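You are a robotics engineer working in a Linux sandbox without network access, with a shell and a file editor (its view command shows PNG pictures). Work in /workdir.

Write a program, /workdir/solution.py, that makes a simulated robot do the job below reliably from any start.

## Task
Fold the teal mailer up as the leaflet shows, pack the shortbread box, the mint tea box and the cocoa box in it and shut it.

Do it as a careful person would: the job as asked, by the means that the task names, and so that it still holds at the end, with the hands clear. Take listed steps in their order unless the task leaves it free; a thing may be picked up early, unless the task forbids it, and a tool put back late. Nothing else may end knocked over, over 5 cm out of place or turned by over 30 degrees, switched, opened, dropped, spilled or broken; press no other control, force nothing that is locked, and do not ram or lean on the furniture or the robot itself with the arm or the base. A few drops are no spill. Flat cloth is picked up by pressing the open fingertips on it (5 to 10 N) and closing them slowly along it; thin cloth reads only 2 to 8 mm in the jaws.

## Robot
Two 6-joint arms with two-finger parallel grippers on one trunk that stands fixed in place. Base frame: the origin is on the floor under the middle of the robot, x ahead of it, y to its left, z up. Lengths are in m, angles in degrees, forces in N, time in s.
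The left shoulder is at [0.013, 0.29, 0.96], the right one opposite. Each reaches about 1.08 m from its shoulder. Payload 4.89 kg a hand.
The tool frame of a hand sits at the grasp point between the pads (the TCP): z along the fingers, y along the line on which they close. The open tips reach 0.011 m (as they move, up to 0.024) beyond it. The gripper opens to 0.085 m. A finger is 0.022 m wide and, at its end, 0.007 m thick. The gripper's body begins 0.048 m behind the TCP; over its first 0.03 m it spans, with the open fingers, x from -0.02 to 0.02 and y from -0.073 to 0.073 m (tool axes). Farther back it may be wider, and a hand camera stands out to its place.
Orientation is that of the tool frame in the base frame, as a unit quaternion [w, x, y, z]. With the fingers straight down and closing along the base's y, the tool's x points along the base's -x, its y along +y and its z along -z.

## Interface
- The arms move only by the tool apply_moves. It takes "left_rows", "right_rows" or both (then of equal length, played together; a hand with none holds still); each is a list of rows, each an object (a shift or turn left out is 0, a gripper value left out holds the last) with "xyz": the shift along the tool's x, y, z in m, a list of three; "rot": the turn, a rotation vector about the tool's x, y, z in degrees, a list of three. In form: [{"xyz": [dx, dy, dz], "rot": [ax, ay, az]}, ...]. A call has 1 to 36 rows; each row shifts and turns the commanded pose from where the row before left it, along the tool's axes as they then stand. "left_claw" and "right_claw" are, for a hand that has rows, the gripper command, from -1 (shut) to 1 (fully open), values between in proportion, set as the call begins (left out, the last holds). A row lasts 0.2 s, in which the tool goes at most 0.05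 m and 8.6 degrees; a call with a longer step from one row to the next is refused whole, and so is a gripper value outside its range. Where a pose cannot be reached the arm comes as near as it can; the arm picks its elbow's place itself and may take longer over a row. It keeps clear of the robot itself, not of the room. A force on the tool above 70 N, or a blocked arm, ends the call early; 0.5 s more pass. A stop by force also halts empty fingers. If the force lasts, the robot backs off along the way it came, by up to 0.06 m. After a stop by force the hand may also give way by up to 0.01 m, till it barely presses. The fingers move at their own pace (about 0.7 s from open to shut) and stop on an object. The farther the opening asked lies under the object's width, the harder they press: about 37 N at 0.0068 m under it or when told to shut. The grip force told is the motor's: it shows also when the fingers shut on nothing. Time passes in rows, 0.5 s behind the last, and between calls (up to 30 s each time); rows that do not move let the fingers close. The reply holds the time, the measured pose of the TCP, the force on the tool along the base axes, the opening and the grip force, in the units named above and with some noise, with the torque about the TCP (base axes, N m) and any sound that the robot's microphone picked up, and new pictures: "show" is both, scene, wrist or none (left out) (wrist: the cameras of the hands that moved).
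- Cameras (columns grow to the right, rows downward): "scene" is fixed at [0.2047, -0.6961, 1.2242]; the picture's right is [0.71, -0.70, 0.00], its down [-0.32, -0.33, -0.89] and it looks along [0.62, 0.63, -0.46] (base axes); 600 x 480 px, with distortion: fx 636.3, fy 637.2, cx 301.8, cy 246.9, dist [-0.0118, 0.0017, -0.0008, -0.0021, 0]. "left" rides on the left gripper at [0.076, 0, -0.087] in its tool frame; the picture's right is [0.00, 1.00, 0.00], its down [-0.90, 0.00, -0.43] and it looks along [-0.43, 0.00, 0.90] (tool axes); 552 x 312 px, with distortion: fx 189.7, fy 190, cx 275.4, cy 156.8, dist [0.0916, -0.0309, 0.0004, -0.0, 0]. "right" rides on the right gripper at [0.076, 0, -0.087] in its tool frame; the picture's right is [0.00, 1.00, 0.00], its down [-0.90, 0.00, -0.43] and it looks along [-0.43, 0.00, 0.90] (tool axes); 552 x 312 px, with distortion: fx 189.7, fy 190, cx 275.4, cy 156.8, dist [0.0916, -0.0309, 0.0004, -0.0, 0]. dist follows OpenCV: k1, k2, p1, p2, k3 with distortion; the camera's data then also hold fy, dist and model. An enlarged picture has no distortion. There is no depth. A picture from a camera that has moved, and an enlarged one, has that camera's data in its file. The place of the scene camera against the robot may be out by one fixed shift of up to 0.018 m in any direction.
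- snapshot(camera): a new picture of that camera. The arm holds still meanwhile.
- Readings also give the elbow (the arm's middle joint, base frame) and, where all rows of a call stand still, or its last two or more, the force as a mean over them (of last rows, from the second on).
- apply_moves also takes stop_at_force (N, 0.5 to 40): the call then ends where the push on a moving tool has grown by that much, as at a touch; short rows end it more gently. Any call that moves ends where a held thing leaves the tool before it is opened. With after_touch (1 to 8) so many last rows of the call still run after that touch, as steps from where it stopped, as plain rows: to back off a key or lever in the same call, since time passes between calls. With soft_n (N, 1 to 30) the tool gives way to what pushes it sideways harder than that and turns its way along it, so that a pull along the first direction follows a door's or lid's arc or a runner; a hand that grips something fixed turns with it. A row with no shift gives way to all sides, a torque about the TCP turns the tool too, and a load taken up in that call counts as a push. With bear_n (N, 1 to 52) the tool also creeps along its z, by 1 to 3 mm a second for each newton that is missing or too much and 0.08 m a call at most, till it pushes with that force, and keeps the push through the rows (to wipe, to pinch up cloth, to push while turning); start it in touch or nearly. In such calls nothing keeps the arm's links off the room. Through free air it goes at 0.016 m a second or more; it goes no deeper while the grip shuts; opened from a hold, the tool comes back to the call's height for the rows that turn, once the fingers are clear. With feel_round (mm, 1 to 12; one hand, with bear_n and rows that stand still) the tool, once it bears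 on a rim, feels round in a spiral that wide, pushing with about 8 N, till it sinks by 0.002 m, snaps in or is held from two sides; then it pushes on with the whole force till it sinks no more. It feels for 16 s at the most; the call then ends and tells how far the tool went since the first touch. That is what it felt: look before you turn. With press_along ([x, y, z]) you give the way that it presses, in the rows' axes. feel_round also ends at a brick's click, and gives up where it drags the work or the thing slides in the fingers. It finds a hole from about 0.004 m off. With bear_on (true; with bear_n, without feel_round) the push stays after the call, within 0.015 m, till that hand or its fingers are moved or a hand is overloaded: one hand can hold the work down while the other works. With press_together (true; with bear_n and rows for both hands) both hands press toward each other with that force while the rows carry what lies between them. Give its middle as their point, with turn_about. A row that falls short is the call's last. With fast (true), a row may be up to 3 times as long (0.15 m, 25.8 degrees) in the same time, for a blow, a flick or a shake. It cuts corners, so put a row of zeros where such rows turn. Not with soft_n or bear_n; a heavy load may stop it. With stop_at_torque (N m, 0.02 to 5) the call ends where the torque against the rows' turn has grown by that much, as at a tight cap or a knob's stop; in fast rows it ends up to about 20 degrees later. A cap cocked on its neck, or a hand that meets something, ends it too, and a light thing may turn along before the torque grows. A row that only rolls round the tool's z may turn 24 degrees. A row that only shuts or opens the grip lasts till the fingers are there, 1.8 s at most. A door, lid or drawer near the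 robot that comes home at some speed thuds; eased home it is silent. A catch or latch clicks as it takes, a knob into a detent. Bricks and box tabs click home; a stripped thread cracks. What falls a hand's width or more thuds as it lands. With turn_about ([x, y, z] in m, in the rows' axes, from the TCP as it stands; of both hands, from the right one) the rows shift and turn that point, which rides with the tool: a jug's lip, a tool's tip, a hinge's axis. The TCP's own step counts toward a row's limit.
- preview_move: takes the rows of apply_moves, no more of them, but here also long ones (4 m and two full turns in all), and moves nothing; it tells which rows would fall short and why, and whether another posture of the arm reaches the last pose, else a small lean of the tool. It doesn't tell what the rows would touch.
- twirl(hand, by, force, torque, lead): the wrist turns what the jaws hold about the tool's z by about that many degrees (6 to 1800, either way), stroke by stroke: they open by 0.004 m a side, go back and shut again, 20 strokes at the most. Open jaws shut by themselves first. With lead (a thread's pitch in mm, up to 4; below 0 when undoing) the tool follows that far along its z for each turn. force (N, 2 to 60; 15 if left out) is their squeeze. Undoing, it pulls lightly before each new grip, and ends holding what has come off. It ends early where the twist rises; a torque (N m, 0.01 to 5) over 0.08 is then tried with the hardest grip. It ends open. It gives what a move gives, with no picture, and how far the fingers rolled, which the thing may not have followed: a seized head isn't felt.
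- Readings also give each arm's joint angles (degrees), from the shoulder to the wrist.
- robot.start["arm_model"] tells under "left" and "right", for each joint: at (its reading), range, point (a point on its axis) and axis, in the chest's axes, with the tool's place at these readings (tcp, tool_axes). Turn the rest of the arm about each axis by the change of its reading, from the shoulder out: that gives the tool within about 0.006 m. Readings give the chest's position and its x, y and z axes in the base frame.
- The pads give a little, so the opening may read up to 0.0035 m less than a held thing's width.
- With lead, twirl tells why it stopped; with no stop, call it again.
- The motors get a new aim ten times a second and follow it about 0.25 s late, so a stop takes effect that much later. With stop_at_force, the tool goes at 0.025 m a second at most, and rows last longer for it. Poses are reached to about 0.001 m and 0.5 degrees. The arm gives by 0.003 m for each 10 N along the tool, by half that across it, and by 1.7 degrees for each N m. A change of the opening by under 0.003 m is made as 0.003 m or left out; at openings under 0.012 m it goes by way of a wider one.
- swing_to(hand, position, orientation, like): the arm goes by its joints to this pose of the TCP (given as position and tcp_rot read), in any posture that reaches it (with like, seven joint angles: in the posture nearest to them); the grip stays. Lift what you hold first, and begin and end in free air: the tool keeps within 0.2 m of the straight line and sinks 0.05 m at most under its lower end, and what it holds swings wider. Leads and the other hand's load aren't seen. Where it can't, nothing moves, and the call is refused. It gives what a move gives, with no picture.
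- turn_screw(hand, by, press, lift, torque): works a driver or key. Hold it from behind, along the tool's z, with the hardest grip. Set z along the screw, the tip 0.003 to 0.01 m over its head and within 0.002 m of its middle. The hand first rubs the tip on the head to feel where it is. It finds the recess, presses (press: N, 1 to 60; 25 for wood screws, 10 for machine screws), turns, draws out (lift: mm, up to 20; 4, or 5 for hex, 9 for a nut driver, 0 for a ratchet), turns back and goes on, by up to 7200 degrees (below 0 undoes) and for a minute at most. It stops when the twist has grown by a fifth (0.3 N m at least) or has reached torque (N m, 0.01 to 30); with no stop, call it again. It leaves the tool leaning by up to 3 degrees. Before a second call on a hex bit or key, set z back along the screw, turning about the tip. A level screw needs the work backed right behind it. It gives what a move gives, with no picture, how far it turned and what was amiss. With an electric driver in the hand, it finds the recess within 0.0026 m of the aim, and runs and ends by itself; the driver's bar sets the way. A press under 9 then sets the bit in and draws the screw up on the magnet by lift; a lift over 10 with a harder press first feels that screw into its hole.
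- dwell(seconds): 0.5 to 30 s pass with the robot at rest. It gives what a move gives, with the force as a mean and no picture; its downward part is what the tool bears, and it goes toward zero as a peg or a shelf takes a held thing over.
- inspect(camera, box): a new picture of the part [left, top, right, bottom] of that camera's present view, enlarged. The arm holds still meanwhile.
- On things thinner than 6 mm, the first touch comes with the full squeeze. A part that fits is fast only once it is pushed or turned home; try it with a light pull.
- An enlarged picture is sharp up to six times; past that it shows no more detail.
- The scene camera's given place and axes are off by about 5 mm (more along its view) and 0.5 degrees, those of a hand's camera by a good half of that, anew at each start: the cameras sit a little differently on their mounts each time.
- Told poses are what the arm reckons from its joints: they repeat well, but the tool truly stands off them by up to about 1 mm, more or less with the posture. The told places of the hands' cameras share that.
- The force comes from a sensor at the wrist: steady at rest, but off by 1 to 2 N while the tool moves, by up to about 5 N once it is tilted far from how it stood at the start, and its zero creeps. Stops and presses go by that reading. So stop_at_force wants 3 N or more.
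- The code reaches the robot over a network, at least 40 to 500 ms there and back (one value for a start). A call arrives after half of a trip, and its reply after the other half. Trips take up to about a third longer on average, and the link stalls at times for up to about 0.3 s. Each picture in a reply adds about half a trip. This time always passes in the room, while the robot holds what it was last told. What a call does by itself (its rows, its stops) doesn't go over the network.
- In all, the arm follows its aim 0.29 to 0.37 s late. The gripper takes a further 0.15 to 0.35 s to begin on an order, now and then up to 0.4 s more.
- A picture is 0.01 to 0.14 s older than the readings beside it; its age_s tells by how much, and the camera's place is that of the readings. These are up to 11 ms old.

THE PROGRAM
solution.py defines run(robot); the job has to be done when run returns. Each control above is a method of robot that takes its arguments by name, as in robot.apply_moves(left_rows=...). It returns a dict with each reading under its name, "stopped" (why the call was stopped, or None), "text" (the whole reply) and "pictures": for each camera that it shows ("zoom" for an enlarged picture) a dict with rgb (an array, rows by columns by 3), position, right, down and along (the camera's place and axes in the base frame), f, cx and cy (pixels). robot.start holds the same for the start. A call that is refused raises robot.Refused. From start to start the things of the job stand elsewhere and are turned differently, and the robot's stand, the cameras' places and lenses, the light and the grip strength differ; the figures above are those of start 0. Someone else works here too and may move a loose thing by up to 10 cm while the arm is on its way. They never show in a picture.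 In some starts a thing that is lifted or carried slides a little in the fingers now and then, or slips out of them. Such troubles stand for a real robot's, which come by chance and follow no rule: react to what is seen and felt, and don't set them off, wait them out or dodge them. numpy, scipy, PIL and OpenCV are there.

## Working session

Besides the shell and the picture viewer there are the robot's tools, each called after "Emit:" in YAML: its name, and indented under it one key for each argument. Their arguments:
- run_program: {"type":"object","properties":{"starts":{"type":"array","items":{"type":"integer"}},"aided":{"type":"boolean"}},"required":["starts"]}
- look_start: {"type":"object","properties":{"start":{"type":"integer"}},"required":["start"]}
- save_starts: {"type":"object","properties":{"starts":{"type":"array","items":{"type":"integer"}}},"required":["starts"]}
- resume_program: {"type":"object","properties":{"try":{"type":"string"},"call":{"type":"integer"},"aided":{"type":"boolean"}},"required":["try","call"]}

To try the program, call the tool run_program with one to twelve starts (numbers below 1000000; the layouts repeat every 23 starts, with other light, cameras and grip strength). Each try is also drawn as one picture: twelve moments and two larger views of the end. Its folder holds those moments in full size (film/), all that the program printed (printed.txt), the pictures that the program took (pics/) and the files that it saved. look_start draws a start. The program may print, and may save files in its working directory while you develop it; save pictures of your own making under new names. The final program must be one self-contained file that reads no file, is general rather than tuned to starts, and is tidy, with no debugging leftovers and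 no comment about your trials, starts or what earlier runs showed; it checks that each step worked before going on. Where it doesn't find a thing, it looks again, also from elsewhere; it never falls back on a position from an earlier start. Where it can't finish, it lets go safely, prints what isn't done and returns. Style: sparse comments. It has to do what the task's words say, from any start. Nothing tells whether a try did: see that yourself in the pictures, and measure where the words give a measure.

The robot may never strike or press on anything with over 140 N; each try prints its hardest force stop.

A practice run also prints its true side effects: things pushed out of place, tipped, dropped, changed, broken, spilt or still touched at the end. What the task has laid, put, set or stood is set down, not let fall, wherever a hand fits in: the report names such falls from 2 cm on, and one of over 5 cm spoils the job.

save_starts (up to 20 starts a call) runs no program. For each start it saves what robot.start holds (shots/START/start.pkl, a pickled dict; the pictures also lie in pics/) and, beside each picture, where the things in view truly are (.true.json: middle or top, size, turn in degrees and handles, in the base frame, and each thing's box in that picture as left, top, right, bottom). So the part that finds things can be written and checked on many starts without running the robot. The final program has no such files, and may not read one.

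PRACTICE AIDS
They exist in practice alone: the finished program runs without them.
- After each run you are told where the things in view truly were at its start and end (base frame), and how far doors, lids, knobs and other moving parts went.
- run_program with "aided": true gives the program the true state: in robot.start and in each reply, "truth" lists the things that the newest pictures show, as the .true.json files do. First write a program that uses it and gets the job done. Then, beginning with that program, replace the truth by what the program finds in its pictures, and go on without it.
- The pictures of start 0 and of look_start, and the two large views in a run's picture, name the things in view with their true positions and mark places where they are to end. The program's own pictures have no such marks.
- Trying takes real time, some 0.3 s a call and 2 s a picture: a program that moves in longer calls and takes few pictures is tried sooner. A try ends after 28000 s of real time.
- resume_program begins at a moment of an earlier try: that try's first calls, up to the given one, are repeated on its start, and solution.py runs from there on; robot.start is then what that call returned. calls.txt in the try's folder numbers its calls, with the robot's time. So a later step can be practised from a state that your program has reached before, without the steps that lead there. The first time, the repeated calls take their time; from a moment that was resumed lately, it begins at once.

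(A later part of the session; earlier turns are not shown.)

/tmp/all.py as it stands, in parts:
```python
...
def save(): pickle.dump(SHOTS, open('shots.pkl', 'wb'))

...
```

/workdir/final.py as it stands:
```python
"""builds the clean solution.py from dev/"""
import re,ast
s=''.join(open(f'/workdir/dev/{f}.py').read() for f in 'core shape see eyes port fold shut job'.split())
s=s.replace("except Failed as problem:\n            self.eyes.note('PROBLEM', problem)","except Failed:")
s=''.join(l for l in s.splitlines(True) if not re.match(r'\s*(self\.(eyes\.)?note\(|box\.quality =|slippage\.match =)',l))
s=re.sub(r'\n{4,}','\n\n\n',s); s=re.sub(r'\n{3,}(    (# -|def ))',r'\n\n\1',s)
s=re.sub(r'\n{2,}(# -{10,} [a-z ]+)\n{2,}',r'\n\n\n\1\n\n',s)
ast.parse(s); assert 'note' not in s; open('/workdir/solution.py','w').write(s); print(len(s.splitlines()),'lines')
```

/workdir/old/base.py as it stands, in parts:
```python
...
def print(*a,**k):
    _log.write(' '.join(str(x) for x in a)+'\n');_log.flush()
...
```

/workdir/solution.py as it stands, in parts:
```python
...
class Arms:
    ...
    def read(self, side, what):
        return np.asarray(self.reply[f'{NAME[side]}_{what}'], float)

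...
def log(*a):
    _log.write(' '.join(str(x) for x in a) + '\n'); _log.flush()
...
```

```bash
cd /workdir && grep -E 'PROBLEM|blocked|held thing|MISSED' runs/074_*/log.txt | cut -c1-220; for d in runs/074_*; do echo $d; grep shown $d/log.txt | tail -1 | cut -c1-250; done; ls runs/074_start92 runs/074_start92/film
```

```text
runs/074_start104/log.txt: 837.3 carried     55.6 0.0 [0.6, -0.6, 0.2] stopped in row 8 (right hand): the held thing left the tool; the commanded pose is now the measured one
runs/074_start103
 905.9 shown       s [48, 4, 18] y-1 t0 m [-46, 6, 21] y0 t0 c [3, -5, 20] y-1 t0 [0.53, 0.71, 0.54]
runs/074_start104
 896.1 shown       s [47, 5, 18] y0 t0 m [-47, 5, 21] y1 t0 c [1, -4, 20] y1 t0 [0.6, 0.53, 0.56]
runs/074_start92
 794.6 shown       s [47, 1, 18] y0 t0 m [-48, 1, 21] y0 t0 c [0, -6, 20] y0 t0 [0.54, 0.63, 0.53]
runs/074_start93
 919.3 shown       s [47, 2, 18] y0 t0 m [-47, 2, 21] y0 t0 c [4, -6, 20] y0 t0 [0.54, 0.56, 0.59]
runs/074_start94
 899.1 shown       s [47, 3, 18] y-1 t0 m [-46, 3, 21] y0 t0 c [1, -6, 20] y-1 t0 [0.44, 0.54, 0.6]
runs/074_start95
 802.5 shown       s [47, 3, 18] y0 t0 m [-48, 3, 21] y0 t0 c [1, -8, 20] y0 t0 [0.67, 0.54, 0.64]
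runs/074_start96
 853.9 shown       s [49, 4, 18] y-1 t0 m [-48, 4, 21] y0 t0 c [1, -5, 20] y0 t0 [0.55, 0.56, 0.63]
runs/074_start97
 855.6 shown       s [47, 3, 18] y1 t0 m [-48, 4, 21] y0 t0 c [1, -5, 20] y0 t0 [0.68, 0.57, 0.6]
runs/074_start98
 836.0 shown       s [48, 5, 18] y1 t0 m [-48, 4, 21] y0 t0 c [0, -7, 20] y0 t0 [0.48, 0.6, 0.53]
runs/074_start99
 786.9 shown       s [48, 4, 18] y0 t0 m [-48, 2, 21] y0 t0 c [0, -6, 20] y0 t0 [0.59, 0.45, 0.6]
runs/074_start92:
calls.txt
film
film.png
log.txt
pics
printed.txt
shots.pkl
solution.py

runs/074_start92/film:
00_0s.png
01_28s.png
02_70s.png
03_94s.png
04_143s.png
05_194s.png
06_276s.png
07_345s.png
08_476s.png
09_590s.png
10_776s.png
11_861s.png
```

View /workdir/runs/074_start104/film.png

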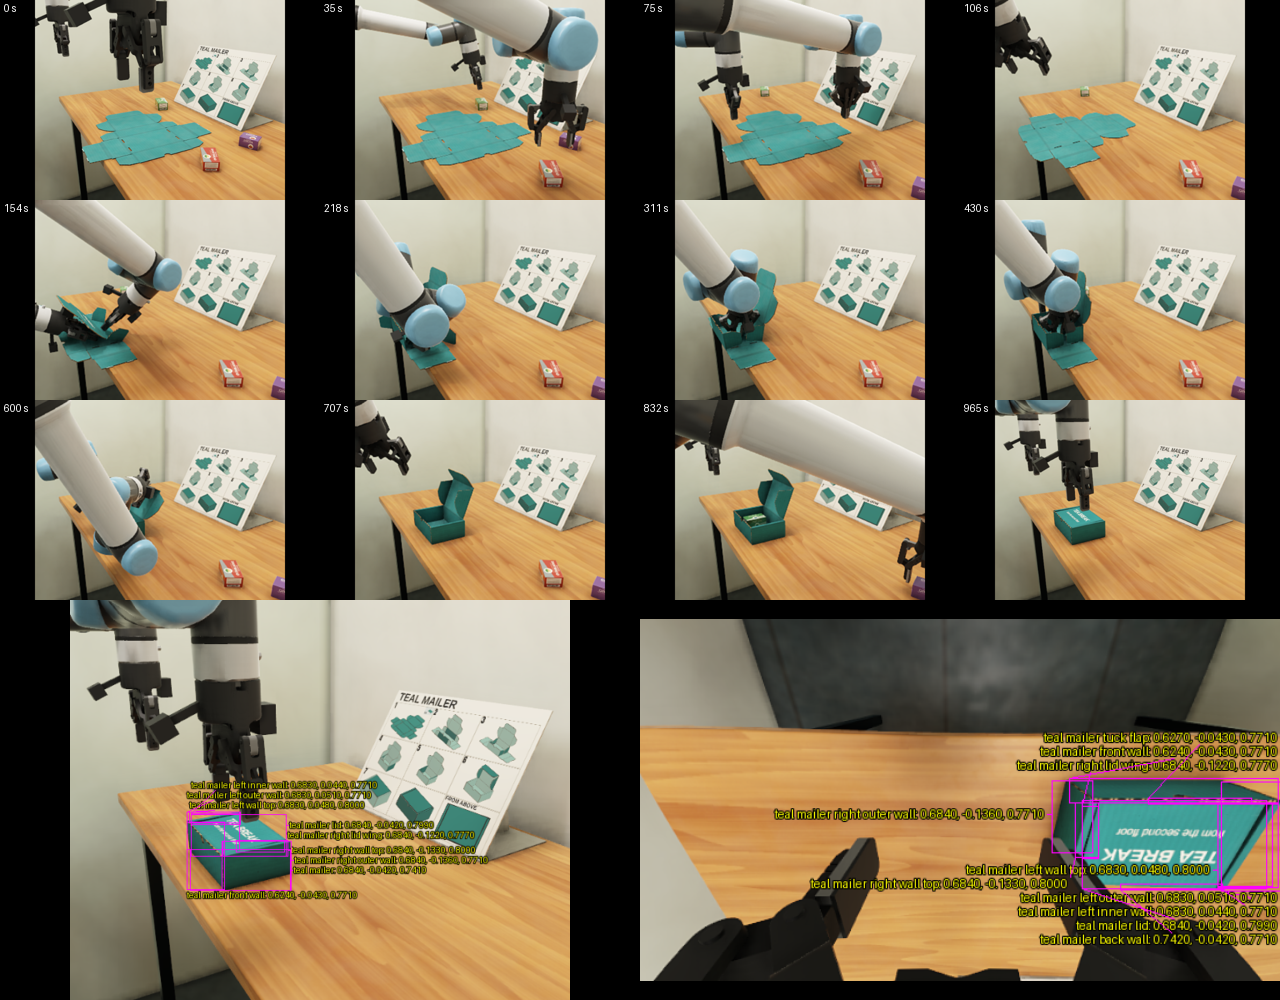

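```bash
cd /workdir && ls -t v | head -30; ls v | grep -i leaf; ls runs | head -12; ls runs/002* | head -20
```

```text
m.png
002_start4
003_start19
004_start19
005_start19
006_start19
007_start12
008_start12
009_start12
010_start12
011_start12
012_start12
013_start19
calls.txt
film
film.png
pics
printed.txt
solution.py
```

```bash
cd /workdir && ls runs/002_start4/pics; python3 - <<'E'
from PIL import Image
import glob
for f in sorted(glob.glob('runs/002_start4/pics/*.png')): print(f, Image.open(f).size)
E
python3 final.py && python3 -W error -c "
import ast,sys
src=open('solution.py').read(); t=ast.parse(src)
names={n.id for n in ast.walk(t) if isinstance(n,ast.Name)}|{n.attr for n in ast.walk(t) if isinstance(n,ast.Attribute)}
defs=[n.name for n in ast.walk(t) if isinstance(n,(ast.FunctionDef,ast.ClassDef))]
print('unused defs',[d for d in defs if d not in names])
import collections,re
for n in t.body:
    if isinstance(n,ast.Assign):
        for x in ast.walk(n.targets[0]):
            if isinstance(x,ast.Name) and len(re.findall(r'\b'+x.id+r'\b',src))<2: print('unused const',x.id)
print('max line',max(map(len,src.splitlines())))
print([w for w in ('open(','truth','pickle','log(','start0','print(') if w in src])
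"; grep -n 'log(\|print(' solution.py
```

```text
000_left.json
000_left.png
000_right.json
000_right.png
000_scene.json
000_scene.png
001_zoom.json
001_zoom.png
002_zoom.json
002_zoom.png
003_zoom.json
003_zoom.png
004_zoom.json
004_zoom.png
005_zoom.json
005_zoom.png
006_zoom.json
006_zoom.png
007_zoom.json
007_zoom.png
008_zoom.json
008_zoom.png
009_zoom.json
009_zoom.png
010_zoom.json
010_zoom.png
runs/002_start4/pics/000_left.png (552, 312)
runs/002_start4/pics/000_right.png (552, 312)
runs/002_start4/pics/000_scene.png (600, 480)
runs/002_start4/pics/001_zoom.png (600, 479)
runs/002_start4/pics/002_zoom.png (600, 479)
runs/002_start4/pics/003_zoom.png (600, 479)
runs/002_start4/pics/004_zoom.png (600, 479)
runs/002_start4/pics/005_zoom.png (600, 479)
runs/002_start4/pics/006_zoom.png (600, 479)
runs/002_start4/pics/007_zoom.png (600, 479)
runs/002_start4/pics/008_zoom.png (600, 479)
runs/002_start4/pics/009_zoom.png (600, 479)
runs/002_start4/pics/010_zoom.png (600, 479)
1461 lines
unused defs ['run', '__init__', '__init__', '__init__', '__init__', '__init__', '__init__', '__init__', '__init__']
max line 182
['log(', 'print(']
345:    def footprint(self):
412:        level = np.log(self.rgb[..., 1] + 20)
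860:            if cdist(box.footprint(), busy).min() > 20 and self.grasps(box, **packing_grip(box)):
1457:        print('The mailer is folded, packed and shut.')
1459:        print(f'Stopped: {problem}. Not done:', '; '.join(what for what, _ in steps))Exception ignored in: <_io.FileIO name='solution.py' mode='rb' closefd=True>
Traceback (most recent call last):
  File "<string>", line 3, in <module>
ResourceWarning: unclosed file <_io.TextIOWrapper name='solution.py' mode='r' encoding='UTF-8'>
```

```bash
cd /workdir && python3 - <<'E'
from PIL import Image
ims=[Image.open(f'runs/002_start4/pics/{i:03d}_zoom.png').resize((420,335)) for i in range(2,11)]
M=Image.new('RGB',(1260,1005))
for k,i in enumerate(ims): M.paste(i,(420*(k%3),335*(k//3)))
M.save('v/leaflet.png')
E
```

```text
(no output)
```

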